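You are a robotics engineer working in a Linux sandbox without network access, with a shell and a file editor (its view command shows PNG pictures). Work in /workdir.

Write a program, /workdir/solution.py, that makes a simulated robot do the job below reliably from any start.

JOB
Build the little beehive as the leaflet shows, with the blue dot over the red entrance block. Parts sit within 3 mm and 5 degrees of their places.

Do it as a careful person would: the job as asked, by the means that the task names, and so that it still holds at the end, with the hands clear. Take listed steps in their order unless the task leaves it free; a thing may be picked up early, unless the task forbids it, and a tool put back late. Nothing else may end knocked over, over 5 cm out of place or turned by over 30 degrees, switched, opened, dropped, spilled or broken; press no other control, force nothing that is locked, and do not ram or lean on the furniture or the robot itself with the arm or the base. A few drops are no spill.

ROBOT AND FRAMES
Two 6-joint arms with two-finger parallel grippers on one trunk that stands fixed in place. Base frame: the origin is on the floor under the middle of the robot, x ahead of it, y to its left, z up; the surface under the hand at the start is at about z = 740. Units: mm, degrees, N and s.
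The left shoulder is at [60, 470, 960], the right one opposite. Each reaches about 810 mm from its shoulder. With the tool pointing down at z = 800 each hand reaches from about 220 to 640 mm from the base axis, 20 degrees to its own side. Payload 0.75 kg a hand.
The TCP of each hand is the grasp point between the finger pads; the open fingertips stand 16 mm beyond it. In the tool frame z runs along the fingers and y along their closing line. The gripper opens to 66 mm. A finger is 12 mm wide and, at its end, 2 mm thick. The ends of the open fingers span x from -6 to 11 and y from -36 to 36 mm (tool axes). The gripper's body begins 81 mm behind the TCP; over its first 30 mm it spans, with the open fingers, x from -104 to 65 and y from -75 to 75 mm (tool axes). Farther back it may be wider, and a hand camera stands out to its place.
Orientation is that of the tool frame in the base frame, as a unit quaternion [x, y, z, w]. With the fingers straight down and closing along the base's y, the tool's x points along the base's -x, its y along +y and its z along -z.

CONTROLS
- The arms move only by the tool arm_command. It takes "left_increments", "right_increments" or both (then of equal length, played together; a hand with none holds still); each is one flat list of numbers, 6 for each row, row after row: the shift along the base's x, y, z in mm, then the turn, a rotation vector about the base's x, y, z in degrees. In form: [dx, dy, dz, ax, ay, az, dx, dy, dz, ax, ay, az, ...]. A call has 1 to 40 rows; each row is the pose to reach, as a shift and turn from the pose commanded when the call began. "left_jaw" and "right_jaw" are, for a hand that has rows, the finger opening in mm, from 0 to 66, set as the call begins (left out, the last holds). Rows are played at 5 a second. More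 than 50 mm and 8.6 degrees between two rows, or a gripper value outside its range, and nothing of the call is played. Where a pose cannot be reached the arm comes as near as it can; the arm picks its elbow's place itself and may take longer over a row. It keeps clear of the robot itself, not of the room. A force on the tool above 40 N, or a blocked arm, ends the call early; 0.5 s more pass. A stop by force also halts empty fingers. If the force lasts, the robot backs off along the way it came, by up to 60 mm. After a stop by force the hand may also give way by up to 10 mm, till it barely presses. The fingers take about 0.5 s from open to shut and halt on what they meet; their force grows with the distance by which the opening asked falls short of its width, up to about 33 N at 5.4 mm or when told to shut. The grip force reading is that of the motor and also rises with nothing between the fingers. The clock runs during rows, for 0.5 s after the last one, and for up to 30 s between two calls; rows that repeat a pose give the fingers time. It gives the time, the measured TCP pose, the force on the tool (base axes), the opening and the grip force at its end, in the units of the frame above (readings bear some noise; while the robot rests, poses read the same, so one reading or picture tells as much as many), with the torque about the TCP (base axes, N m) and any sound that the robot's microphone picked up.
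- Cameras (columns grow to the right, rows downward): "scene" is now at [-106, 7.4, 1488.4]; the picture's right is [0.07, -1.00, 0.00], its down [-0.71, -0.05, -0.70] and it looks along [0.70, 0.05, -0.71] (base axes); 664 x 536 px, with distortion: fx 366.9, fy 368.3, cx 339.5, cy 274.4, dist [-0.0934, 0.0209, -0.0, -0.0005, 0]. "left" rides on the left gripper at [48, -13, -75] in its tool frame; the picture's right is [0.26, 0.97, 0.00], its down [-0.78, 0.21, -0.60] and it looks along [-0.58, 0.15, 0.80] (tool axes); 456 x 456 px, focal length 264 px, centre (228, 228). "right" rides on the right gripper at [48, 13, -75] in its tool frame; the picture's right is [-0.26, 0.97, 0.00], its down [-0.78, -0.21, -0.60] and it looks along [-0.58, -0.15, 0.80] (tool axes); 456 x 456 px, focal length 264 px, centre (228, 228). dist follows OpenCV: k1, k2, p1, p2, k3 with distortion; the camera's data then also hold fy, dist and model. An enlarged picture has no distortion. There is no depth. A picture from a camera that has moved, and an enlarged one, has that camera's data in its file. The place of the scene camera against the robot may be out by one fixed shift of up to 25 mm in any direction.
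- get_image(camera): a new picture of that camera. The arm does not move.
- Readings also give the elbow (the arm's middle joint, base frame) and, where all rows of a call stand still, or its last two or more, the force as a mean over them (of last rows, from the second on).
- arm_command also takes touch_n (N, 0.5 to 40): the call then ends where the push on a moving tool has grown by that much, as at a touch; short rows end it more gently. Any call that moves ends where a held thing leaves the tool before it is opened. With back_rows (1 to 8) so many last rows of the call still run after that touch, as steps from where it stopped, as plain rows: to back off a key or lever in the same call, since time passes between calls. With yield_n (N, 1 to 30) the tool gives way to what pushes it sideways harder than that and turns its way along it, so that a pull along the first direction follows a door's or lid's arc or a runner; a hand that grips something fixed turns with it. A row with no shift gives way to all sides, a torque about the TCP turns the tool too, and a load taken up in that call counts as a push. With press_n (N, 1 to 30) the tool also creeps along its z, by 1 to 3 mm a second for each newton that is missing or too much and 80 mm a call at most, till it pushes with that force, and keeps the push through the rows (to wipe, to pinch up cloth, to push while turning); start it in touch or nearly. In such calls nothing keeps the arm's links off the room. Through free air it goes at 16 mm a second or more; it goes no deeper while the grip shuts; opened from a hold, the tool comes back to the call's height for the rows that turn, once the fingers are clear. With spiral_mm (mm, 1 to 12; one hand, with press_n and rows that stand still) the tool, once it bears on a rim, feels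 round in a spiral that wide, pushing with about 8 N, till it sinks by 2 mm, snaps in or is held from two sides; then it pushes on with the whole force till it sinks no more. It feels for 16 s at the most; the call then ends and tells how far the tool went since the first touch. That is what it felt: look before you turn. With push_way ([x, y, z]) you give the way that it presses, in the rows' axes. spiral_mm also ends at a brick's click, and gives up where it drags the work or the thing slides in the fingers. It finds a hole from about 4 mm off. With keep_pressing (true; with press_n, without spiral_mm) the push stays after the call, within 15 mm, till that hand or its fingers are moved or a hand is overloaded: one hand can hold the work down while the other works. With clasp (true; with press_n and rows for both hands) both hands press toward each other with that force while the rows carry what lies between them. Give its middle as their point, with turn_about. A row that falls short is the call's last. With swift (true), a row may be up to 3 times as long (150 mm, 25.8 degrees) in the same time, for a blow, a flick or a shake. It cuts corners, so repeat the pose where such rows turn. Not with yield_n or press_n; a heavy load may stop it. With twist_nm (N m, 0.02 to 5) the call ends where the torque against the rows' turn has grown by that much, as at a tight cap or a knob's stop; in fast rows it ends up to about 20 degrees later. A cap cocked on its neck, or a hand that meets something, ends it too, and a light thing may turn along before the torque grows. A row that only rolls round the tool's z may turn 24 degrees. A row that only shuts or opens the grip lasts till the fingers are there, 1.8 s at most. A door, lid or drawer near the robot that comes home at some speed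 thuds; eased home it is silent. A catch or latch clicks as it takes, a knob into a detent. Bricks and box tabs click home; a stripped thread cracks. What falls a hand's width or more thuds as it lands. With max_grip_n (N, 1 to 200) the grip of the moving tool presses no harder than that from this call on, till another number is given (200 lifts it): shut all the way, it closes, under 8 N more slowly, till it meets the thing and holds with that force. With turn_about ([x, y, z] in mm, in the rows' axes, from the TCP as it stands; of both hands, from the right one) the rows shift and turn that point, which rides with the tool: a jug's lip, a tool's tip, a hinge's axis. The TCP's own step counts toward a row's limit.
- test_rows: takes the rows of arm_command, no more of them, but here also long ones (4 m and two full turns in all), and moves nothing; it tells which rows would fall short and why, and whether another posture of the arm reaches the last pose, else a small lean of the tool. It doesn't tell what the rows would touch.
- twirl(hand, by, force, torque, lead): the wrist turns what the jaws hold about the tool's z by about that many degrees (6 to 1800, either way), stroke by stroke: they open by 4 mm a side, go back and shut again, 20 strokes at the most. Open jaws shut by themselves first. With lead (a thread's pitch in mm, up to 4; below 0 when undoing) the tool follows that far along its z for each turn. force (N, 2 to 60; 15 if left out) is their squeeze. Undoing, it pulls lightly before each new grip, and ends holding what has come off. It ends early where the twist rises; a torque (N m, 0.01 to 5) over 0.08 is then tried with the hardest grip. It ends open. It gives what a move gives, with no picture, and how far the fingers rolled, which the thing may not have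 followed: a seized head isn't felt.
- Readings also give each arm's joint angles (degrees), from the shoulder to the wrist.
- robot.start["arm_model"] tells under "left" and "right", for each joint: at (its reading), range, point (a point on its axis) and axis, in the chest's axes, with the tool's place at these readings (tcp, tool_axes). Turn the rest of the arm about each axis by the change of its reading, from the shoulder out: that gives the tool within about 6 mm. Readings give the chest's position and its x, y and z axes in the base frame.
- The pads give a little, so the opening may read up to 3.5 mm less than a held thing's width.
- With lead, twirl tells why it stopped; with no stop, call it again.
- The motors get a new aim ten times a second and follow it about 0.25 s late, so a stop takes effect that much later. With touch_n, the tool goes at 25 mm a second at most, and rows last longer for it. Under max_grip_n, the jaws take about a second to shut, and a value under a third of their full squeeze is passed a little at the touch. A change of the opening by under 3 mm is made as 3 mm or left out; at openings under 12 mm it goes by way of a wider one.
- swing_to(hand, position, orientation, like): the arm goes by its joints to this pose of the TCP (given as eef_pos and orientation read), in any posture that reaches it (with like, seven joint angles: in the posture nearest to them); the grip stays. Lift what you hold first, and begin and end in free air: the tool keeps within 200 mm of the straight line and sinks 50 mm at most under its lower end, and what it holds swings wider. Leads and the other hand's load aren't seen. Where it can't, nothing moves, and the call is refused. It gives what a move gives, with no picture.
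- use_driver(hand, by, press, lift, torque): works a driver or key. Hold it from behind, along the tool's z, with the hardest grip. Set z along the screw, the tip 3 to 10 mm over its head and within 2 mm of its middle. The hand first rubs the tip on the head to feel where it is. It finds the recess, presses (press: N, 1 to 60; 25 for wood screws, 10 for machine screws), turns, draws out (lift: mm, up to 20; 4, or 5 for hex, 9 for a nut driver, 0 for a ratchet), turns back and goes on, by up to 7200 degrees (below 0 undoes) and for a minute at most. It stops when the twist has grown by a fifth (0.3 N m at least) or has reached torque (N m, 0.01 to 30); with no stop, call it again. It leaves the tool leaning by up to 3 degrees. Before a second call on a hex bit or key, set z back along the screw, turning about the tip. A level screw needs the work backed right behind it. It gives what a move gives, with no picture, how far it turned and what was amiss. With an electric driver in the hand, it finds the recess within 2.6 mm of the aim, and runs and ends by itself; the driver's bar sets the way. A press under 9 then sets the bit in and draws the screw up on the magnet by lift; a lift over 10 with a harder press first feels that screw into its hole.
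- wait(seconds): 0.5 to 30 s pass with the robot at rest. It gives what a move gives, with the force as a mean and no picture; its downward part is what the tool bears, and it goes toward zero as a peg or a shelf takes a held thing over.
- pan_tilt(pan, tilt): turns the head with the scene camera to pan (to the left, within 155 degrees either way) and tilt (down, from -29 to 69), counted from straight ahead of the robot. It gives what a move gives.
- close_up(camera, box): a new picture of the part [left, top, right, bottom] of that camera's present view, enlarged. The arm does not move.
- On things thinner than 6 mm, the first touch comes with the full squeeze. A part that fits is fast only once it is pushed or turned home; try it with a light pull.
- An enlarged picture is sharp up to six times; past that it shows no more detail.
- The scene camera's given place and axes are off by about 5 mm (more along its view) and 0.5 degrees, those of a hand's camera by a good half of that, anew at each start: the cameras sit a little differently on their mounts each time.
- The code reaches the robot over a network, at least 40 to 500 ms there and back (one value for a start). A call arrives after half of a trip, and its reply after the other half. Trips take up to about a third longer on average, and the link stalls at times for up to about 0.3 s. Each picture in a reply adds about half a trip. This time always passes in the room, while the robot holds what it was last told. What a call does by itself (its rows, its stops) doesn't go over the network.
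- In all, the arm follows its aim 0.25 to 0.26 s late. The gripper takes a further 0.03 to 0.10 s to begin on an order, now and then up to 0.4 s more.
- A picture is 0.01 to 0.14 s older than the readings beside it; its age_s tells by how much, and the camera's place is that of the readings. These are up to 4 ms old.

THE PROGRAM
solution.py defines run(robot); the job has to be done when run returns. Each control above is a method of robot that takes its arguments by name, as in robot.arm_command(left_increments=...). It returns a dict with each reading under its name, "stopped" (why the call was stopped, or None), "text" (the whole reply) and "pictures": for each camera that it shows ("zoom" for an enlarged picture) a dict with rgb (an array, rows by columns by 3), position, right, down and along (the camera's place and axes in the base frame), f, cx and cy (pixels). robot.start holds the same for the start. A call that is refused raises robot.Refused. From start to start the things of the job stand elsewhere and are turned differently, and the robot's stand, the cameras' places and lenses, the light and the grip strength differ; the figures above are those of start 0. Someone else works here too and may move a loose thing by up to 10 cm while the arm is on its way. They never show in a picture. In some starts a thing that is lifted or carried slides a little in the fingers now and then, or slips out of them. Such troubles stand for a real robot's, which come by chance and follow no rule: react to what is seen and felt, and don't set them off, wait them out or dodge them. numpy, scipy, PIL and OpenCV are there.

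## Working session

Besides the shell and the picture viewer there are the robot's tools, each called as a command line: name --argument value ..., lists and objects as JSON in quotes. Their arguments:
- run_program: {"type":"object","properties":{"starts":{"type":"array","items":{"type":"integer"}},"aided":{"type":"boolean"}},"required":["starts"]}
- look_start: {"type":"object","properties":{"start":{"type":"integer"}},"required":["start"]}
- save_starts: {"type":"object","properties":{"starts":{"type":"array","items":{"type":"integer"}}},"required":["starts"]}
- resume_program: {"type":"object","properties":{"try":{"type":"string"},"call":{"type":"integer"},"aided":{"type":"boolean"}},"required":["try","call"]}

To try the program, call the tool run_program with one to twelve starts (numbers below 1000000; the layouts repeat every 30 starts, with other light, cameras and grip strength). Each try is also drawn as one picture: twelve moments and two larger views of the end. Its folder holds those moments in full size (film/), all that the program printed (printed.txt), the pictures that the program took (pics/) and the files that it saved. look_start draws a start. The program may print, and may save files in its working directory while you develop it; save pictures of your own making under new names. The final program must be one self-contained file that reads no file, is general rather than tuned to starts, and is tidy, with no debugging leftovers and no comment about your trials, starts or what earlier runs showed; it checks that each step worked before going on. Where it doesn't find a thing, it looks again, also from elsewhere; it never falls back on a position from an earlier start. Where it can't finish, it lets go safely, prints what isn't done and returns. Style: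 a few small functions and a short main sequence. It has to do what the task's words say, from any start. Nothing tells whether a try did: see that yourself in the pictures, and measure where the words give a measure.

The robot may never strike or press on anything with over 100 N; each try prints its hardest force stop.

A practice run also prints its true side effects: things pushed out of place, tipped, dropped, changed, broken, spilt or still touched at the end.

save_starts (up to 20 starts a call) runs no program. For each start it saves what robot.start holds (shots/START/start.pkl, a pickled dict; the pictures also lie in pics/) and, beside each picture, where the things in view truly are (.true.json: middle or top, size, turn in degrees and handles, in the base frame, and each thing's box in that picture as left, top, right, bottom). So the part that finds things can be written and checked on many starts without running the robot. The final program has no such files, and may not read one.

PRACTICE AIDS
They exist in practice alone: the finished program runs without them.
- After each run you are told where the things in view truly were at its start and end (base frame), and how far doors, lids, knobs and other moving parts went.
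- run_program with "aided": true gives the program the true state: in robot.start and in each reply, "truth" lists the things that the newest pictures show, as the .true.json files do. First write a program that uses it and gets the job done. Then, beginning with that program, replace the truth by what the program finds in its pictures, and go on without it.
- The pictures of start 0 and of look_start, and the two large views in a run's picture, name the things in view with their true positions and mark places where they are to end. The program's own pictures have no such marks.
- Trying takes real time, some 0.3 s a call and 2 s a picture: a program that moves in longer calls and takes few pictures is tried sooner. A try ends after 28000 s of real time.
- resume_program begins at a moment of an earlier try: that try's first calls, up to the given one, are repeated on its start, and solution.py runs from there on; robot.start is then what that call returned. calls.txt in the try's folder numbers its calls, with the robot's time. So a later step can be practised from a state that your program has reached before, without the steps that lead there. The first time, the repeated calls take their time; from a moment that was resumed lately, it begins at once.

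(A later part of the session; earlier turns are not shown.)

```bash
cd /workdir && ls && wc -l src/*
```

```text
ba.py
ba_cams.pkl
ba_models.py
big.py
build.sh
col.py
dev.py
dev_drops.py
dev_extra.py
dev_tail.py
dv.py
e1.py
ed.py
ev.sh
fr.py
fr2.py
fr3.py
fr4.py
kin1.pkl
ksim.py
lay.py
lg.sh
mont.py
o1.txt
o2.txt
old
ov.py
pics
prof.out
rp.py
runs
seat.py
shots
solution.py
src
start0
t1.py
t2.py
t3.py
tables.pkl
tcal.py
tconv.py
tfind.py
tfing.py
tl.py
tplan.py
ttab.py
undef.py
v1.py
why.py
  107 src/a_geom.py
  176 src/b_shape.py
   82 src/c_world.py
  215 src/d_vision.py
  179 src/e_arm.py
  195 src/f_find.py
  309 src/g_plan.py
  415 src/h_skill.py
   91 src/i_main.py
 1769 total
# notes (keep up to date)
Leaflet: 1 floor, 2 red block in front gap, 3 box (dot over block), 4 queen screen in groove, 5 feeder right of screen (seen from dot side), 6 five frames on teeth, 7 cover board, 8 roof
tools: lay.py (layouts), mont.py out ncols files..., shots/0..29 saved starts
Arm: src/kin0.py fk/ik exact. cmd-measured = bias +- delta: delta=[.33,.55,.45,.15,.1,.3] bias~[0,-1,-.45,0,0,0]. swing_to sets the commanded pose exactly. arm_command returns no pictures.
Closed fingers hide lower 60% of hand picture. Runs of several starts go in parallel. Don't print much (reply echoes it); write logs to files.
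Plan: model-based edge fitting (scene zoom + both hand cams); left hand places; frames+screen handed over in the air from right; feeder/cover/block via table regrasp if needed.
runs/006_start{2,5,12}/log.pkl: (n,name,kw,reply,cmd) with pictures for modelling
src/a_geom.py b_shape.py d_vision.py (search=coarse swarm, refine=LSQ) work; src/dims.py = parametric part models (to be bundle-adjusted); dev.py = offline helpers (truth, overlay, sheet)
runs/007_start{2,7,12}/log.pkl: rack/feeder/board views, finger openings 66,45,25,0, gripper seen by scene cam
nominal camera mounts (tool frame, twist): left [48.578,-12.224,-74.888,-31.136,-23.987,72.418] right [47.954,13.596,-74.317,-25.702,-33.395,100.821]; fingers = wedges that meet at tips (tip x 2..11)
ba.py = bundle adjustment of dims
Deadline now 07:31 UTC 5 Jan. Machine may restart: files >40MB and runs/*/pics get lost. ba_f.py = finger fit
```

```bash
cd /workdir && cat src/a_geom.py src/b_shape.py src/c_world.py
```

```text
"""Builds the little beehive.

Every part has a solid model whose edges are fitted to the pictures of the three cameras. One filter
keeps the places of the parts together with the errors of the arms and cameras. Grasps, hand-overs
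and paths are planned in that model, and a part is steered home by its fitted place against the hive.
"""
from collections import namedtuple
from contextlib import suppress
from functools import cache
from itertools import combinations, islice, product
from operator import attrgetter

import cv2
import numpy as np
from scipy.linalg import block_diag
from scipy.spatial import ConvexHull
from scipy.spatial.transform import Rotation

inv, norm = np.linalg.inv, np.linalg.norm
RNG = np.random.default_rng(0)
TABLE_Z = 740.0


class Trouble(Exception):
    """A step did not work out."""


class Missing(Exception):
    """A thing is nowhere to be seen."""


# ---------------------------------------------------------------- poses (4 x 4, mm and degrees)

def pose(shift=(0, 0, 0), turn=(0, 0, 0)):
    T = np.eye(4)
    T[:3, :3] = cv2.Rodrigues(np.radians(np.asarray(turn, float)))[0]
    T[:3, 3] = shift
    return T


def move(x=0, y=0, z=0):
    return pose((x, y, z))


def rx(angle):
    return pose(turn=(angle, 0, 0))


def ry(angle):
    return pose(turn=(0, angle, 0))


def rz(angle):
    return pose(turn=(0, 0, angle))


def apply(T, points):
    return np.asarray(points, float) @ T[:3, :3].T + T[:3, 3]


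def twist(T):
    """Shift and rotation vector of a pose."""
    return np.r_[T[:3, 3], Rotation.from_matrix(T[:3, :3]).as_rotvec(degrees=True)]


def adjoint(T):
    """Turns a small motion in the frame T into the same motion in the outer frame."""
    A = np.zeros((6, 6))
    A[:3, :3] = A[3:, 3:] = T[:3, :3]
    A[:3, 3:] = np.radians(np.cross(T[:3, 3], T[:3, :3].T).T)
    return A


def apart(A, B, distance, angle):
    """How far two poses are apart, in units of this distance or this angle, whichever gives more."""
    t = twist(inv(A) @ B)
    return max(norm(t[:3]) / distance, norm(t[3:]) / angle)


def between(A, B, share):
    t = twist(inv(A) @ B) * share
    return A @ pose(t[:3], t[3:])


def eased(length):
    """Shares of a way of this many steps, with a gentle start and end."""
    t = np.linspace(0, 1, int(1.4 * length) + 2)[1:]
    return t - 0.06 * np.sin(2 * np.pi * t)


def unit(v):
    return v / np.maximum(norm(v, axis=-1, keepdims=True), 1e-9)


def random_turns(count, spread=None):
    """Poses that only turn: any way, or by about this many degrees about each axis."""
    turns = np.tile(np.eye(4), (count, 1, 1))
    quaternions = RNG.standard_normal((count, 4)) + (0, 0, 0, 115 / spread if spread else 0)
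    turns[:, :3, :3] = Rotation.from_quat(quaternions).as_matrix()
    return turns


def tool(point, heading, tilt):
    """A hand that points down, has its camera toward `heading` and leans its fingers that way by `tilt`."""
    return move(*point) @ rz(heading) @ ry(-tilt) @ rx(180)


# ---------------------------------------------------------------- solid models

TABLE, WOOD, WHITE, RED, BLUE, GREEN, GREY, COMB, ROBOT = range(9)
COLOURS = np.log([(136, 108, 86), (233, 185, 132), (228, 216, 204), (187, 76, 66), (75, 113, 165),
                  (105, 135, 110), (113, 108, 102), (205, 165, 60), (69, 68, 69)])


class Shape:
    """A union of convex solids, each given as (material, corner points)."""

    def __init__(self, solids):
        faces, ends, sides, count = [], [], [], 0
        for _, points in solids:
            planes = ConvexHull(points).equations
            on = np.abs(points @ planes[:, :3].T + planes[:, 3]) < 1e-3
            first = np.unique(on, axis=1, return_index=True)[1]
            planes, on = planes[first], on[:, first]
            faces.append(planes)
            for i, j in combinations(range(len(points)), 2):
                if (on[i] & on[j]).sum() == 2:
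                    ends.append((count + i, count + j))
                    sides.append(planes[on[i] & on[j], :3])
            count += len(points)
        most = max(map(len, faces))
        self.planes = np.array([np.resize(f, (most, 4)) for f in faces], np.float32)
        self.materials = np.array([m for m, _ in solids])
        self.centres = np.array([(p.min(0) + p.max(0)) / 2 for _, p in solids])
        self.radii = np.array([norm(p.max(0) - p.min(0)) / 2 for _, p in solids])
        self.corners, self.ends = np.vstack([p for _, p in solids]), np.array(ends)
        self.edges, self.sides = self.corners[self.ends], np.array(sides)
        self.low, self.high = self.corners.min(0), self.corners.max(0)
        self.middle, self.radius = (self.low + self.high) / 2, norm(self.high - self.low) / 2
        self.points = np.vstack([self.corners, self.outline(np.clip(self.radius / 10, 4, 10))[0]])

    def cast(self, origin, rays):
        """Distance, surface normal and material where each ray first meets the shape."""
        distance, normal = np.full(len(rays), np.inf), np.zeros((len(rays), 3))
        material = np.zeros(len(rays), int)
        centres = self.centres - origin
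        ray, solid = np.nonzero((rays @ centres.T) ** 2 > (centres ** 2).sum(1) - self.radii ** 2)
        planes = self.planes[solid]
        slope = np.einsum('nfk,nk->nf', planes[..., :3], rays[ray].astype(np.float32)) + 1e-9
        t = -(self.planes[..., :3] @ origin + self.planes[..., 3])[solid] / slope
        enter = np.where(slope < 0, t, -np.inf)
        near = enter.max(1)
        hit = np.flatnonzero((near < np.where(slope > 0, t, np.inf).min(1)) & (near > 0))
        hit = hit[np.argsort(-near[hit])]
        distance[ray[hit]] = near[hit]
        normal[ray[hit]] = planes[hit, enter[hit].argmax(1), :3]
        material[ray[hit]] = self.materials[solid[hit]]
        return distance, normal, material

    def clearance(self, points):
        """A lower bound for the distance of each point from the shape."""
        flat = self.planes.reshape(-1, 4)
        heights = points.astype(np.float32) @ flat[:, :3].T + flat[:, 3]
        return heights.reshape(len(points), *self.planes.shape[:2]).max(2).min(1)

    def outline(self, step):
        """Points along all edges, and the edge that each lies on."""
        counts = np.ceil(norm(self.edges[:, 1] - self.edges[:, 0], axis=1) / step).astype(int)
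        edge = np.repeat(np.arange(len(counts)), counts)
        share = (np.arange(len(edge)) - np.repeat(np.cumsum(counts) - counts, counts) + 0.5) / counts[edge]
        start, end = self.edges[edge, 0], self.edges[edge, 1]
        return start + share[:, None] * (end - start), edge


def cuboid(material, xs, ys, zs):
    """A single number stands for the span from minus to plus that number."""
    spans = [(-s, s) if np.isscalar(s) else s for s in (xs, ys, zs)]
    return material, np.array(list(product(*spans)), float)


def prism(material, axis, span, profile):
    """A profile in the other two axes, drawn out over a span along the given axis."""
    return material, np.array([np.insert(np.array(p, float), axis, s) for s in span for p in profile])


def tapered(material, x, y, zs, inset, rise):
    """A cuboid that narrows by `inset` over the lowest `rise` of its height."""
    rings = [(x - inset, y - inset, zs[0]), (x, y, zs[0] + rise), (x, y, zs[1])]
    return material, np.array([(i * a, j * b, z) for a, b, z in rings for i in (-1, 1) for j in (-1, 1)], float)


def mirrored(axis, *solids):
    flip = np.where(np.arange(3) == axis, -1, 1)
    return list(solids) + [(material, points * flip) for material, points in solids]


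def circle(radius, count, height=0):
    return [(radius * np.cos(a), height + radius * np.sin(a)) for a in np.arange(count) * 2 * np.pi / count]


def corner_guide(axis, at, span):
    return prism(GREY, 1 - axis, span, [(at, 23.6), (at + 3.9, 23.6), (at + 3.9, 51.7), (at, 45.8)])


def tooth(x):
    end = min(x + 2.8, 46.5)
    return prism(WOOD, 1, (50.1, 57.8), [(x - 2.8, 84.2), (end, 84.2), (x - 2.8, 87.5), (end, 87.5), (x, 92)])


FINGER = [(ROBOT, np.array([*product((-1.5, 8.4), (0, 1.65), [16]), (19.5, 6.05, -41.4), (20.7, 25.4, -42.4),
                            (-26.9, 6.76, -58.4), (-16.4, 27, -58.4)]))]
KNUCKLE = [cuboid(ROBOT, (-30, 28), (5, 27), (-62, -45)), cuboid(ROBOT, (-26, 23), (7, 32), (-81, -62))]

SHAPES = {name: Shape(solids) for name, solids in {
    'floor': [cuboid(WOOD, 116, (-95, 74), (12, 23.6)), cuboid(WOOD, 107, (50.1, 65), (23.6, 39.3)),
              *[prism(WOOD, 0, (-30, 30), [(y - 2.3, 23.6), (y + 2.3, 23.6), (y, 26.5)]) for y in (-68, -47)],
              *mirrored(0, cuboid(WOOD, (31, 107), (-65, -50.1), (23.6, 39.3)),
                        cuboid(WOOD, (95.1, 107), 50.1, (23.6, 39.3)),
                        *mirrored(1, corner_guide(0, 107.6, (41, 65.3)), corner_guide(1, 65.6, (83, 107.3))))],
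    'block': [cuboid(RED, 30, 7.5, (8, 15.5)), *mirrored(0, cuboid(RED, (10, 30), 7.5, (0, 8)))],
    'box': [*mirrored(0, cuboid(WHITE, (95, 107), 57.8, (0, 110))), prism(BLUE, 1, (-65.4, -65), circle(21.7, 12, 45.3)),
            *mirrored(1, cuboid(WHITE, 107, (57.8, 65), (0, 110)), cuboid(WOOD, (-95, 46.5), (50.1, 57.8), (0, 84.2)),
                      cuboid(WOOD, (53.5, 95), (50.1, 57.8), (0, 84.2)), *map(tooth, range(-94, 47, 28)))],
    'screen': [tapered(GREY, 2.5, 57, (19, 123), 2, 5), tapered(GREY, 2.5, 49.1, (0, 20), 2, 5),
               cuboid(WHITE, 2.6, 45.2, (28, 108))],
    'feeder': [*mirrored(0, cuboid(BLUE, (15, 18), 48, (3.5, 114))), *mirrored(1, cuboid(BLUE, 15, (45, 48), (3.5, 114))),
               cuboid(BLUE, 15, 2, (3.5, 114)), tapered(BLUE, 18, 48, (0, 4.5), 3, 3.5)],
    'frame': [cuboid(WOOD, 10, 56.5, (79, 87.2)), cuboid(WOOD, 3.8, 12.8, (87.2, 102)), tapered(WOOD, 6, 46, (0, 7), 2, 4),
              *mirrored(1, cuboid(WOOD, 6, (40, 46), (7, 79))), cuboid(COMB, 1, 40, (7, 79))],
    'board': [cuboid(WOOD, 107, 65, (5, 9.6)), cuboid(WOOD, 80, 40, (0, 5)), prism(WOOD, 2, (9.6, 28), circle(12.1, 12))],
    'roof': [cuboid(GREEN, 122.5, 8.5, (56, 76)),
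             prism(WOOD, 0, (-115.7, 115.7), [(-73.5, 0), (73.5, 0), (73.5, 28), (0, 56), (-73.5, 28)]),
             *mirrored(1, prism(GREEN, 0, (-122.5, 122.5), [(0, 61), (83, 28.8), (81.8, 25.6), (0, 57.3)]))],
    'rack': [cuboid(GREY, 120, 60, (0, 12)), *[cuboid(GREY, (x + 7, x + 33), 60, (12, 30)) for x in range(-100, 21, 40)],
             *[cuboid(GREY, span, 60, (12, 30)) for span in ((-120, -107), (67, 96.5), (103.5, 120))]],
    'leaflet': [prism(WHITE, 0, (-210, 210), [(-96, 0), (39, 265), (96, 0)])],
    'trunk': [cuboid(ROBOT, (-210, 120), (-1060, 120), (-167, -127))],
    'shoulder': [cuboid(ROBOT, 70, 70, (-127, -45)), cuboid(ROBOT, 25, 50, (-45, 20))],
    'upper arm': [cuboid(ROBOT, 22, 48, (-25, 70)), cuboid(ROBOT, 16, 24, (70, 270)), cuboid(ROBOT, (-20, 82), 46, (270, 322))],
    'forearm': [cuboid(ROBOT, (-15, 75), 46, 20), cuboid(ROBOT, (75, 198), 22, 17)],
    'cuff': [cuboid(ROBOT, (-102, 13), 27, 21), cuboid(ROBOT, (-102, -42), 22, (21, 37))],
    'wrist': [cuboid(ROBOT, (-12, 72), 26, (-18, 38))],
    'palm': [cuboid(ROBOT, (-28, 26), 75, (-104, -81)), cuboid(ROBOT, (-70, 28), 32, (-130, -100)),
             cuboid(ROBOT, (-112, -62), 25, (-150, -88)), cuboid(ROBOT, (40, 65), 26, (-94, -70))],
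    'finger+': FINGER, 'finger-': mirrored(1, *FINGER)[1:], 'knuckle+': KNUCKLE, 'knuckle-': mirrored(1, *KNUCKLE)[2:],
}.items()}


def room(these, those, enough=30.0):
    """The least distance between two lists of (shape, pose), or `enough` where it is more."""
    least = enough
    for (a, A), (b, B) in product(these, those):
        if norm(apply(A, a.middle) - apply(B, b.middle)) < a.radius + b.radius + least:
            for first, second, T in ((a, b, inv(B) @ A), (b, a, inv(A) @ B)):
                p = apply(T, first.points)
                p = p[((p > second.low - max(least, 0)) & (p < second.high + max(least, 0))).all(1)]
                least = min(least, second.clearance(p).min(initial=least))
    return least


def headroom(these):
    """The height of the lowest corner of a list of (shape, pose) over the table."""
    return min(apply(T, shape.corners)[:, 2].min() for shape, T in these) - TABLE_Z


def leeway(these, those, enough):
    """Like `room`, with the table among the others."""
    return min(headroom(these), room(these, those, enough))


def cast(solids, origin, rays):
    """Distance, normal and material of what each ray meets first in a list of (shape, pose), else of the table."""
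    distance = (TABLE_Z - 3 - origin[2]) / np.minimum(rays[:, 2], -1e-3)
    normal, material = np.tile([0., 0., 1.], (len(rays), 1)), np.full(len(rays), TABLE)
    for shape, T in solids:
        centre = apply(T, shape.middle) - origin
        if ((rays @ centre) ** 2 > centre @ centre - shape.radius ** 2).any():
            d, n, m = shape.cast(apply(inv(T), origin), rays @ T[:3, :3])
            nearer = d < distance
            distance[nearer], normal[nearer], material[nearer] = d[nearer], n[nearer] @ T[:3, :3].T, m[nearer]
    return distance, normal, material


# ---------------------------------------------------------------- what is believed about the room

class Body:
    """Something with a pose, fixed to a parent body or to the room."""

    def __init__(self, name, local, parent):
        self.name, self.shape, self.local, self.parent, self.slot = name, SHAPES.get(name), local, parent, None
        self.lost = self.fell = False

    @property
    def pose(self):
        return self.local if self.parent is None else self.parent.pose @ self.local

    @property
    def middle(self):
        return apply(self.pose, self.shape.middle)

    def rides_on(self, other):
        return self is other or (self.parent is not None and self.parent.rides_on(other))


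def solids_of(bodies):
    return [(body.shape, body.pose) for body in bodies]


class World:
    """All bodies, and one covariance over the six coordinates of each body whose place is uncertain."""

    def __init__(self):
        self.solids, self.unsure, self.covariance, self.table = [], [], np.zeros((0, 0)), None

    def add(self, name, local=np.eye(4), parent=None, spread=None):
        body = Body(name, local, parent)
        if body.shape:
            self.solids.append(body)
        if spread is not None:
            body.slot = slice(len(self.covariance), len(self.covariance) + 6)
            self.covariance = block_diag(self.covariance, np.diag(np.square(spread)))
            self.unsure.append(body)
        return body

    def riders(self, body):
        return [b for b in self.solids if b.rides_on(body)]

    def others(self, *bodies):
        """Shape and pose of all that rides on none of these bodies."""
        return solids_of(b for b in self.solids if not any(map(b.rides_on, bodies)))

    def loosen(self, body, spread, frame=None):
        """Allow for a motion of the body; the spread is meant in `frame`, else upright about its middle."""
        A = adjoint(inv(body.pose) @ (move(*body.middle) if frame is None else frame))
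        self.covariance[body.slot, body.slot] += A @ np.diag(np.square(spread)) @ A.T

    def put(self, body, T, parent=None):
        """Give the body a new place and forget what was known about the old one."""
        body.parent, body.local = parent, T if parent is None else inv(parent.pose) @ T
        self.covariance[body.slot] = self.covariance[:, body.slot] = 0

    def fade(self, body, kept, spread):
        """Keep only a share of a body's small error, and let a new one of this spread take its place."""
        body.local = between(np.eye(4), body.local, kept)
        self.covariance[body.slot] *= kept
        self.covariance[:, body.slot] *= kept
        self.loosen(body, np.sqrt(1 - kept ** 2) * np.array(spread), body.pose)

    def motion(self, body):
        """How the body moves in the room with each uncertain coordinate."""
        M = np.zeros((6, len(self.covariance)))
        for link in self.unsure:
            if body.rides_on(link):
                M[:, link.slot] = adjoint(link.pose)
        return M

    def state(self):
        return [b.local for b in self.unsure], self.covariance.copy()

    def restore(self, state, shift=0):
        self.covariance = state[1].copy()
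        for body, local, c in zip(self.unsure, state[0], (shift + np.zeros(len(state[1]))).reshape(-1, 6)):
            body.local = local @ pose(c[:3], c[3:])
```

```bash
cd /workdir && cat src/d_vision.py src/e_arm.py
```

```text
# ---------------------------------------------------------------- fitting models to pictures

class View:
    """A picture together with the camera body that took it."""

    def __init__(self, picture, camera):
        self.rgb, self.camera, self.f = picture['rgb'], camera, picture['f']
        self.centre = np.array([picture['cx'], picture['cy']]) - 0.5
        self.size = np.array(self.rgb.shape[1::-1])
        self.smooth = cv2.GaussianBlur(self.rgb.astype(np.float32) + 20, (0, 0), 0.7)
        self.gradients = {}

    def project(self, points):
        p = apply(inv(self.camera.pose), points)
        depth = np.maximum(p[..., 2], 1)
        return self.centre + self.f * p[..., :2] / depth[..., None], depth

    def rays(self, pixels):
        return unit(np.c_[(pixels - self.centre) / self.f, np.ones(len(pixels))]) @ self.camera.pose[:3, :3].T

    def shows(self, pixels, margin=4):
        return ((pixels > margin) & (pixels < self.size - 1 - margin)).all(-1)

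    def gradient(self, scale):
        """Steps of colour to the right and downward at this scale, and their squared size in all and in hue."""
        if scale not in self.gradients:
            image = cv2.GaussianBlur(np.log(self.rgb.astype(np.float32) + 20), (0, 0), scale)
            gx, gy = (cv2.Sobel(image, -1, k, 1 - k, scale=0.3 * scale) for k in (1, 0))
            ones = np.ones(3, np.float32)
            whole, grey = (gx ** 2 + gy ** 2) @ ones, ((gx @ ones) ** 2 + (gy @ ones) ** 2) / 3
            self.gradients = {scale: (gx, gy, whole, whole - 0.97 * grey)}
        return self.gradients[scale]


def lookup(image, pixels):
    flat = pixels.reshape(len(pixels), -1, 2).astype(np.float32)
    values = cv2.remap(image, flat, None, cv2.INTER_LINEAR, borderMode=cv2.BORDER_REPLICATE)
    return values.reshape(pixels.shape[:-1] + image.shape[2:])


class Edges:
    """Points on those edges of a body that a view should show, with the change of colour across them."""

    def __init__(self, world, view, body):
        self.view, self.body = view, body
        T, eye, shape = body.pose, view.camera.pose[:3, 3], body.shape
        step = np.clip(7 * norm(body.middle - eye) / view.f, 1.5, 8)
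        local, edge = shape.outline(step)
        pixels, depth = view.project(apply(T, local))
        facing = np.einsum('nsk,nk->ns', shape.sides[edge], unit(apply(inv(T), eye) - local))
        crease = np.einsum('nk,nk->n', shape.sides[edge, 0], shape.sides[edge, 1]) < 0.8
        keep = view.shows(pixels) & (depth > 20) & (facing.max(1) > 0) & (crease | (facing.min(1) < 0))
        local, edge, pixels, depth = local[keep], edge[keep], pixels[keep], depth[keep]
        ahead = local + 0.1 * unit(shape.edges[edge, 1] - shape.edges[edge, 0])
        along = view.project(apply(T, ahead))[0] - pixels
        across = unit(along) @ [[0, 1], [-1, 0]]
        offsets = np.array([0, -1.5, 1.5, -4, 4])[:, None, None]
        rays = view.rays((pixels + offsets * across).reshape(-1, 2))
        distance, normal, material = (a.reshape(5, len(local), *a.shape[1:]) for a in cast(world.others(), eye, rays))
        reach = norm(apply(T, local) - eye, axis=1)
        hidden = distance[0] < reach - 0.7
        if shape.materials[0] != ROBOT:
            hidden |= ((material == ROBOT) & (distance < reach - 4)).any(0)
        flat = (material[1] == material[2]) & ((normal[1] * normal[2]).sum(1) > 0.95)
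        keep = ~hidden & ~flat & (norm(along, axis=1) > 0.03 * view.f / depth)
        change = COLOURS[material[2]] - COLOURS[material[1]]
        lit = np.where(change.mean(1) > 0, normal[2, :, 2], normal[1, :, 2]) > 0.6
        sure = lit & (np.abs(change.mean(1)) > 0.4)
        hue = change - change.mean(1, keepdims=True)
        tinted = norm(hue, axis=1) > 0.36 + 0.1 * np.abs(change.mean(1))
        change = np.where(tinted[:, None], hue, change * sure[:, None])
        self.local, self.edge, self.across = local[keep], edge[keep], across[keep]
        self.change = unit(change[keep]).astype(np.float32)
        self.plain, self.tinted = ~(sure | tinted)[keep], tinted[keep]
        self.faint, self.beside = (material[1] == material[2])[keep], material[3:, keep]
        self.scale, self.weak = view.f / depth[keep], np.select([self.faint, self.tinted], [0.05, 0.12], 0.2)

    def __len__(self):
        return len(self.local)

    def pixels(self):
        return self.view.project(apply(self.body.pose, self.local))[0]

    def slopes(self, world, root):
        """How the pixels move with each column of `root`, a motion of the uncertain coordinates."""
        camera, points = self.view.camera.pose, apply(self.body.pose, self.local)
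        p = apply(inv(camera), points)
        shifting = (np.eye(2, 3) - (p[:, :2] / p[:, 2:])[..., None] * [0, 0, 1]) @ camera[:3, :3].T
        shifting *= self.view.f / p[:, 2, None, None]
        turning = np.radians(np.cross(points[:, None], shifting))
        return np.dstack([shifting, turning]) @ ((world.motion(self.body) - world.motion(self.view.camera)) @ root)

    def strength(self, steps, index=slice(None)):
        """How well steps of colour (point, ..., 3) across the edges agree with the expected ones."""
        spread = (slice(None),) + (None,) * (steps.ndim - 2)
        signed = np.einsum('n...k,nk->n...', steps, self.change[index])
        return np.where(self.plain[index][spread], np.sqrt(np.einsum('...k,...k', steps, steps)), signed)

    def measure(self, reach):
        """Offset of the most likely edge in the picture from each point, and how clear that edge is."""
        offsets = np.arange(-reach - 2, reach + 2.1, 0.5)
        line = self.pixels()[:, None] + offsets[:, None] * self.across[:, None]
        along = (self.across @ [[0, 1], [-1, 0]])[:, None]
        profile = sum(lookup(self.view.smooth, line + k * along) for k in (-2, 0, 2)) / 3
        s = self.strength((profile[:, 4:] - profile[:, :-4]) / profile.mean(1, keepdims=True))
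        peak = (s[:, 1:-1] >= s[:, :-2]) & (s[:, 1:-1] > s[:, 2:])
        clear = np.maximum(s[:, 1:-1], 0) ** 2
        clear = peak * clear / (clear + self.weak[:, None] ** 2)
        best = (clear * np.exp(-0.7 * (offsets[3:-3] / reach) ** 2)).argmax(1)
        row = np.arange(len(best))
        a, b, c = s[row, best], s[row, best + 1], s[row, best + 2]
        fine = np.clip((c - a) / (2 * (2 * b - a - c) + 1e-9), -0.5, 0.5)
        return offsets[3:-3][best] + 0.5 * fine, clear[row, best]


def agreement(e, index, offsets, stride):
    """How well the picture shows each edge point at each pixel offset, from 0 to 1."""
    where = e.pixels()[index, None, None] + offsets
    gx, gy, whole, hue = (lookup(image, where) for image in e.view.gradient(max(1.0, 0.55 * stride)))
    across = e.across[index, None, None].astype(np.float32)
    s = np.maximum(e.strength(gx * across[..., :1] + gy * across[..., 1:], index), 0)
    share = s ** 2 / (np.where(e.tinted[index, None, None], hue, whole) + (1.25 * e.weak[index, None, None]) ** 2)
    return np.where(e.view.shows(where, 1), share ** 2, 0.1) * np.where(e.plain[index], 0.6, 1)[:, None, None]


def search(world, edges, root, count=280, half=20):
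    """Coarse fit: a swarm of guesses, in units of the columns of `root`, climbs to the best agreement."""
    shares = np.sqrt([len(e) for e in edges])
    grid = np.stack(np.meshgrid(*[np.arange(-half, half + 1)] * 2), -1)
    maps, slopes, weights = [], [], []
    for e, share in zip(edges, shares / shares.sum()):
        index = RNG.permutation(len(e))[:int(share * count) + 1]
        J = e.slopes(world, root)[index]
        stride = np.clip(np.round(2.8 * np.median(norm(J, axis=2).max(1)) / half), 1, 9)
        maps.append(agreement(e, index, grid * stride, stride))
        slopes.append(J / stride)
        weights.append(np.full(len(index), share / len(index)))
    maps, J, weights = np.vstack(maps).astype(np.float32), np.vstack(slopes), np.hstack(weights)
    squares, ways = np.linalg.eigh(np.einsum('npi,npj->ij', J, J, optimize=True) / len(J))
    telling = squares >= min(0.25, squares[-1])
    sizes, ways = np.sqrt(squares[telling]), ways.T[telling]
    J = (J @ ways.T).transpose(1, 2, 0).astype(np.float32)
    size = 2 * half + 1

    def score(guesses, field):
        u, v = (np.clip(guesses.astype(np.float32) @ j + half + 0.5, 0, size - 1).astype(np.int32) for j in J)
        return field[np.arange(len(maps)) * size ** 2 + v * size + u] @ weights - 0.006 * (guesses ** 2).sum(1)

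    swarm = np.linspace(0, 1, 3000)[:, None] ** 0.2 * 1.3 * RNG.standard_normal((3000, len(sizes)))
    for width, kept in ((3, 60), (2, 30), (1, 12), (0.5, 4)):
        widened = cv2.dilate(maps.reshape(-1, size), np.ones((3, 3) if width > 1 else (1, 1)))
        field = cv2.GaussianBlur(widened, (0, 0), 0.6 * width).ravel()
        values = score(swarm, field)
        order = np.argsort(-values)[:kept]
        swarm, values = swarm[order], values[order]
        stride = 1 / np.sqrt(len(sizes) * (sizes / width) ** 2 + 9)
        for _ in range(8):
            tries = swarm[:, None] + RNG.standard_normal((kept, 480 // kept, len(sizes))) * stride
            scores = score(tries.reshape(-1, len(sizes)), field).reshape(kept, -1)
            better = scores.max(1) > values
            swarm[better], values[better] = tries[better, scores.argmax(1)[better]], scores.max(1)[better]
    return swarm[values.argmax()] @ ways


def refine(world, edges, root, away, reach):
    """One robust least-squares step onto the picture's edges, and the stiffness of the result."""
    offset, clear = np.hstack([e.measure(reach) for e in edges])
    J = np.vstack([np.einsum('np,npk->nk', e.across, e.slopes(world, root)) for e in edges])
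    noise = np.hstack([np.hypot(0.4, 0.25 * e.scale) for e in edges])
    crowd = np.hstack([1 + np.bincount(e.edge)[e.edge] / 2 for e in edges])
    step = np.zeros(len(away))
    for width in (reach / 2, reach / 4, 0, 0):
        miss = (offset - J @ step) / np.maximum(width, 1.5 * noise)
        weight = clear / (1 + miss ** 2) ** 2 / noise ** 2 / crowd
        stiffness = J.T @ (J * weight[:, None]) + np.eye(len(away))
        step = np.linalg.solve(stiffness, J.T @ (weight * offset) - away)
    return step, stiffness


def edges_of(world, views, bodies):
    found = [Edges(world, view, body) for view in views for body in bodies]
    return [e for e in found if len(e) >= 8]


def support(edges):
    """The share of the edge points that the pictures bear out: of all, or of those across x or y if that is less."""
    borne, total = np.array([10., 10., 0.]), np.array([10., 10., 3.])
    for e in edges:
        (offset, clear), ends = e.measure(3), e.body.shape.edges[e.edge]
        weights = np.where(e.faint, 0.3, 1) * (np.abs(unit(ends[:, 1] - ends[:, 0])) < (0.7, 0.7, np.inf)).T
        borne += weights @ (clear * np.exp(-0.5 * (offset / np.hypot(0.9, 0.45 * e.scale)) ** 2))
        total += weights.sum(1)
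    return min(borne / total * (1.12, 1.12, 1))


def fit(world, views, bodies):
    """Move all that is uncertain so that these bodies match the views. Gives their support."""
    state = world.state()
    variances, ways = np.linalg.eigh(world.covariance)
    root = (ways * np.sqrt(np.abs(variances)))[:, variances > 1e-7]
    away, stiffness = np.zeros(root.shape[1]), np.eye(root.shape[1])
    edges = edges_of(world, views, bodies)
    for scale in (1, 0.3):
        if edges:
            away += scale * search(world, edges, scale * root)
            world.restore(state, root @ away)
            edges = edges_of(world, views, bodies)
    for reach in (7, 5, 3) if edges else ():
        step, stiffness = refine(world, edges, root, away, reach)
        away += step
        world.restore(state, root @ away)
    world.covariance = root @ inv(stiffness) @ root.T
    return support(edges)


# ---------------------------------------------------------------- cameras and arms

class Camera:
    def __init__(self, robot, name, body):
        self.robot, self.name, self.body = robot, name, body
        self.whole = View(robot.start['pictures'][name], body)
        self.bend = np.array(robot.start['pictures'][name].get('dist', (0, 0))[:2])

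    def view(self, points=None, margin=0):
        """A new picture, enlarged to these points; None where they lie outside of it."""
        whole, middle, share = self.whole, self.whole.size / 2, 1
        if points is not None:
            pixels, depth = whole.project(points)
            r2 = np.minimum(((pixels - whole.centre) ** 2).sum(1, keepdims=True) / whole.f ** 2, 2)
            pixels = whole.centre + (pixels - whole.centre) * (1 + self.bend[0] * r2 + self.bend[1] * r2 ** 2)
            seen = whole.shows(pixels) & (depth > 20)
            if not seen.any():
                return None
            rim = (margin * whole.f / depth)[seen, None]
            low, high = (pixels[seen] - rim).min(0), (pixels[seen] + rim).max(0)
            middle, share = (low + high) / 2, np.clip(((high - low) / whole.size).max(), 1 / 6, 1)
        size = np.round(share * whole.size)
        corner = np.clip(np.round(middle - size / 2), 0, whole.size - size)
        reply = self.robot.close_up(camera=self.name, box=[int(n) for n in (*corner, *corner + size)])
        return View(reply['pictures']['zoom'], self.body)


Link = namedtuple('Link', 'name mount axis limits error')
LINKS = [Link('shoulder', move(), (0, 0, 1), (-150, 150), 1.0), Link('upper arm', move(), (0, 1, 0), (-70, 66), 0.6),
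         Link('forearm', move(60, 0, 300) @ ry(-90), (0, 1, 0), (28, 160), 0.7),
         Link('cuff', move(300), (1, 0, 0), (-150, 150), 2.5), Link('wrist', move(), (0, 1, 0), (15, 121), 1.8),
         Link('palm', move(199.8) @ ry(90), (0, 0, 1), (-172, 172), 2.8)]
AXES, LIMITS = np.array([k.axis for k in LINKS]), np.array([k.limits for k in LINKS])
CAMERA_MOUNTS = {'left': pose((48.58, -12.22, -74.89), (-31.136, -23.987, 72.418)),
                 'right': pose((47.95, 13.60, -74.32), (-25.702, -33.395, 100.821))}
WIDE = 66


def link_poses(base, angles):
    poses = [base]
    for link, turn in zip(LINKS, AXES * angles[:, None]):
        poses.append(poses[-1] @ link.mount @ pose(turn=turn))
    return poses[1:]


def angles_for(base, T):
    """The joint angles that give the tool this pose, or each of these poses; the arm is stretched where it is too far."""
    T = inv(base) @ T
    x, y, z = (T[..., :3, 3] - 199.8 * T[..., :3, 2]).T
    span, upper = np.sqrt(x * x + y * y + z * z), np.hypot(60, 300)
    heading, slope = np.arctan2(y, x), np.arcsin(z / span)
    rise, fall = (np.arccos(np.minimum(1, (a * a + span * span - b * b) / (2 * a * span)))
                  for a, b in ((upper, 300), (300, upper)))
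    second = np.arctan2(300, 60) - slope - rise
    M = (Rotation.from_euler('zy', np.transpose([-heading, slope - fall])).as_matrix() @ T[..., :3, :3]).T
    hand = np.arctan2(M[2, 1], -M[2, 2]), np.arccos(np.clip(M[2, 0], -1, 1)), np.arctan2(M[1, 0], -M[0, 0])
    return np.degrees([heading, second, np.pi / 2 - second - slope + fall, *hand]).T


def fingers_at(T, opening):
    return [(SHAPES[name + side], T @ move(y=sign * opening / 2))
            for name in ('finger', 'knuckle') for side, sign in (('+', 1), ('-', -1))]


class Reach:
    """An arm's geometry as it is now believed to be, for trying out postures."""

    def __init__(self, arm):
        self.arm, self.base, self.rest_error = arm, arm.base.pose, arm.hand.local
        self.errors = np.array([twist(inv(link.mount @ pose(turn=turn)) @ body.local)[3:] @ link.axis
                                for link, body, turn in zip(LINKS, arm.links, AXES * arm.angles[:, None])])

    def angles(self, T):
        return angles_for(self.base, T @ inv(self.rest_error)) - self.errors

    def pose(self, angles):
        return link_poses(self.base, angles + self.errors)[-1] @ self.rest_error

    def limbs(self, angles):
        return [(SHAPES[k.name], T) for k, T in zip(LINKS, link_poses(self.base, angles + self.errors))][2:]

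    def solids(self, angles):
        T, load = self.pose(angles), self.arm.load
        return self.limbs(angles) + fingers_at(T, self.arm.opening) + ([(load.shape, T @ load.local)] if load else [])

    def strain(self, *poses):
        """How awkward it is to go through these tool poses; infinite where the arm cannot."""
        angles = np.array([self.angles(T) for T in poses])
        spare = np.minimum(angles - LIMITS[:, 0], LIMITS[:, 1] - angles).min(0)
        possible = (spare.min(-1) >= 0) & (np.ptp(angles, axis=0).max(-1) <= 70)
        return 2.5 * np.where(possible, np.exp(-spare / (10, 5, 14, 15, 9, 5)).sum(-1), np.inf)


class Arm:
    """One arm. Its joint angles are always meant as the motors read them."""

    def __init__(self, robot, world, name, stand):
        self.robot, self.world, self.name, self.side = robot, world, name, 1 if name == 'left' else -1
        self.nominal = move(60, 470 * self.side, 960)
        self.base = world.add('base', self.nominal, stand, (4, 4, 2.5, 0.3, 0.3, 0))
        self.links = []
        for link in LINKS:
            parent = self.links[-1] if self.links else self.base
            self.links.append(world.add(link.name, link.mount, parent, np.r_[0, 0, 0, link.axis] * link.error))
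        self.hand = world.add('hand', parent=self.links[-1], spread=np.zeros(6))
        self.fingers = [world.add(name, parent=self.hand) for name in ('finger+', 'finger-', 'knuckle+', 'knuckle-')]
        self.camera = Camera(robot, name, world.add('eye', CAMERA_MOUNTS[name], self.hand, (2.5, 2.5, 4.5, 0.3, 0.3, 0.3)))
        self.rest = angles_for(self.nominal, tool((290, 520 * self.side, 1090), 180, 0))
        self.angles, self.command = np.zeros(6), self.rest
        self.sag, self.sag_doubt = np.array([0, -1, -0.55, 0, 0, 0]), 1
        self.friction = np.array([0.28, 0.62, 0.27, 0.08, 0.05, 0.3])
        self.load, self.held_width = None, 0
        self.read(robot.start)

    def read(self, reply):
        turn = Rotation.from_quat(reply[self.name + '_orientation']).as_rotvec(degrees=True)
        self.assume(angles_for(self.nominal, pose(reply[self.name + '_eef_pos'], turn)))
        self.opening = reply[self.name + '_opening']
        for finger, (_, T) in zip(self.fingers, fingers_at(np.eye(4), self.opening)):
            finger.local = T

    def assume(self, angles):
        for link, turn in zip(self.links, AXES * (angles - self.angles)[:, None]):
            link.local = link.local @ pose(turn=turn)
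        self.world.fade(self.hand, np.exp(-norm(angles - self.angles) / 30 - 0.03), (0.5, 0.5, 0.5, 0.17, 0.17, 0.17))
        self.angles = angles

    def swing_to_rest(self):
        T = link_poses(self.nominal, self.rest)[-1]
        like = np.insert(self.rest * np.where([1, 0, 0, 1, 0, 1], -self.side, 1), 2, 0)
        self.command = self.rest
        self.read(self.robot.swing_to(hand=self.name, position=T[:3, 3].tolist(), like=like.tolist(),
                                      orientation=Rotation.from_matrix(T[:3, :3]).as_quat().tolist()))

    def send(self, commands, **options):
        for first in range(0, len(commands), 40):
            start, *poses = [link_poses(self.nominal, angles)[-1] for angles in [self.command] + commands[first:first + 40]]
            rows = np.ravel([(*(T - start)[:3, 3], *twist(T @ inv(start))[3:]) for T in poses])
            reply = self.robot.arm_command(**{self.name + '_increments': rows.tolist()}, **options)
            self.read(reply)
            self.command = self.angles + self.sag if reply['stopped'] else commands[first:first + 40][-1]
            if reply['stopped'] or (self.load and not self.holds()):
                raise Trouble(f'the {self.name} arm: {reply["stopped"] or "its load is gone"}')

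    def play(self, path, free=True, **options):
        """Follow a list of joint angles, leading each joint by its sag and its friction, as learnt in free air."""
        start, at, way, commands = self.angles, self.angles, np.zeros(6), []
        for angles in path:
            moves = np.abs(angles - at) > (0.04, 0.05, 0.07, 0.08, 0.08, 0.12)
            way, at = np.where(moves, np.sign(angles - at), way), np.where(moves, angles, at)
            commands.append(angles + self.sag + way * self.friction)
        self.send(commands + commands[-1:], **options)
        self.sag_doubt += 0.08 + norm(self.angles - start) / 12
        if free:
            late, trust = path[-1] - self.angles, 1 / (1 + self.sag_doubt)
            self.friction = np.clip(self.friction + 0.2 * trust * way * late, 0.02, 0.9)
            self.sag, self.sag_doubt = self.sag + (1 - trust) * late, 1 - trust

    def line(self, T, step=10, free=True):
        reach, start = Reach(self), self.hand.pose
        path = [reach.angles(between(start, T, share)) for share in eased(apart(start, T, step, 2))]
        if np.abs(np.diff([self.angles, *path], axis=0)).max() > 12:
            raise Trouble(f'the {self.name} arm cannot go straight there')
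        self.play(path, free)

    def settle(self, T, tolerance=1.1):
        """Go to this tool pose, and again while the arm has come to rest beside it."""
        for slack in (1, 1, 1, 1, *np.linspace(1.1, 1.8, 8)):
            if apart(self.hand.pose, T, tolerance, 0.4 * tolerance) > slack:
                self.line(T, 7)

    def grip(self, jaw):
        self.play([self.angles] * 2, False, **{self.name + '_jaw': float(jaw)})
        self.sag_doubt += 1

    def holds(self):
        return self.opening > self.held_width - 2.5
```

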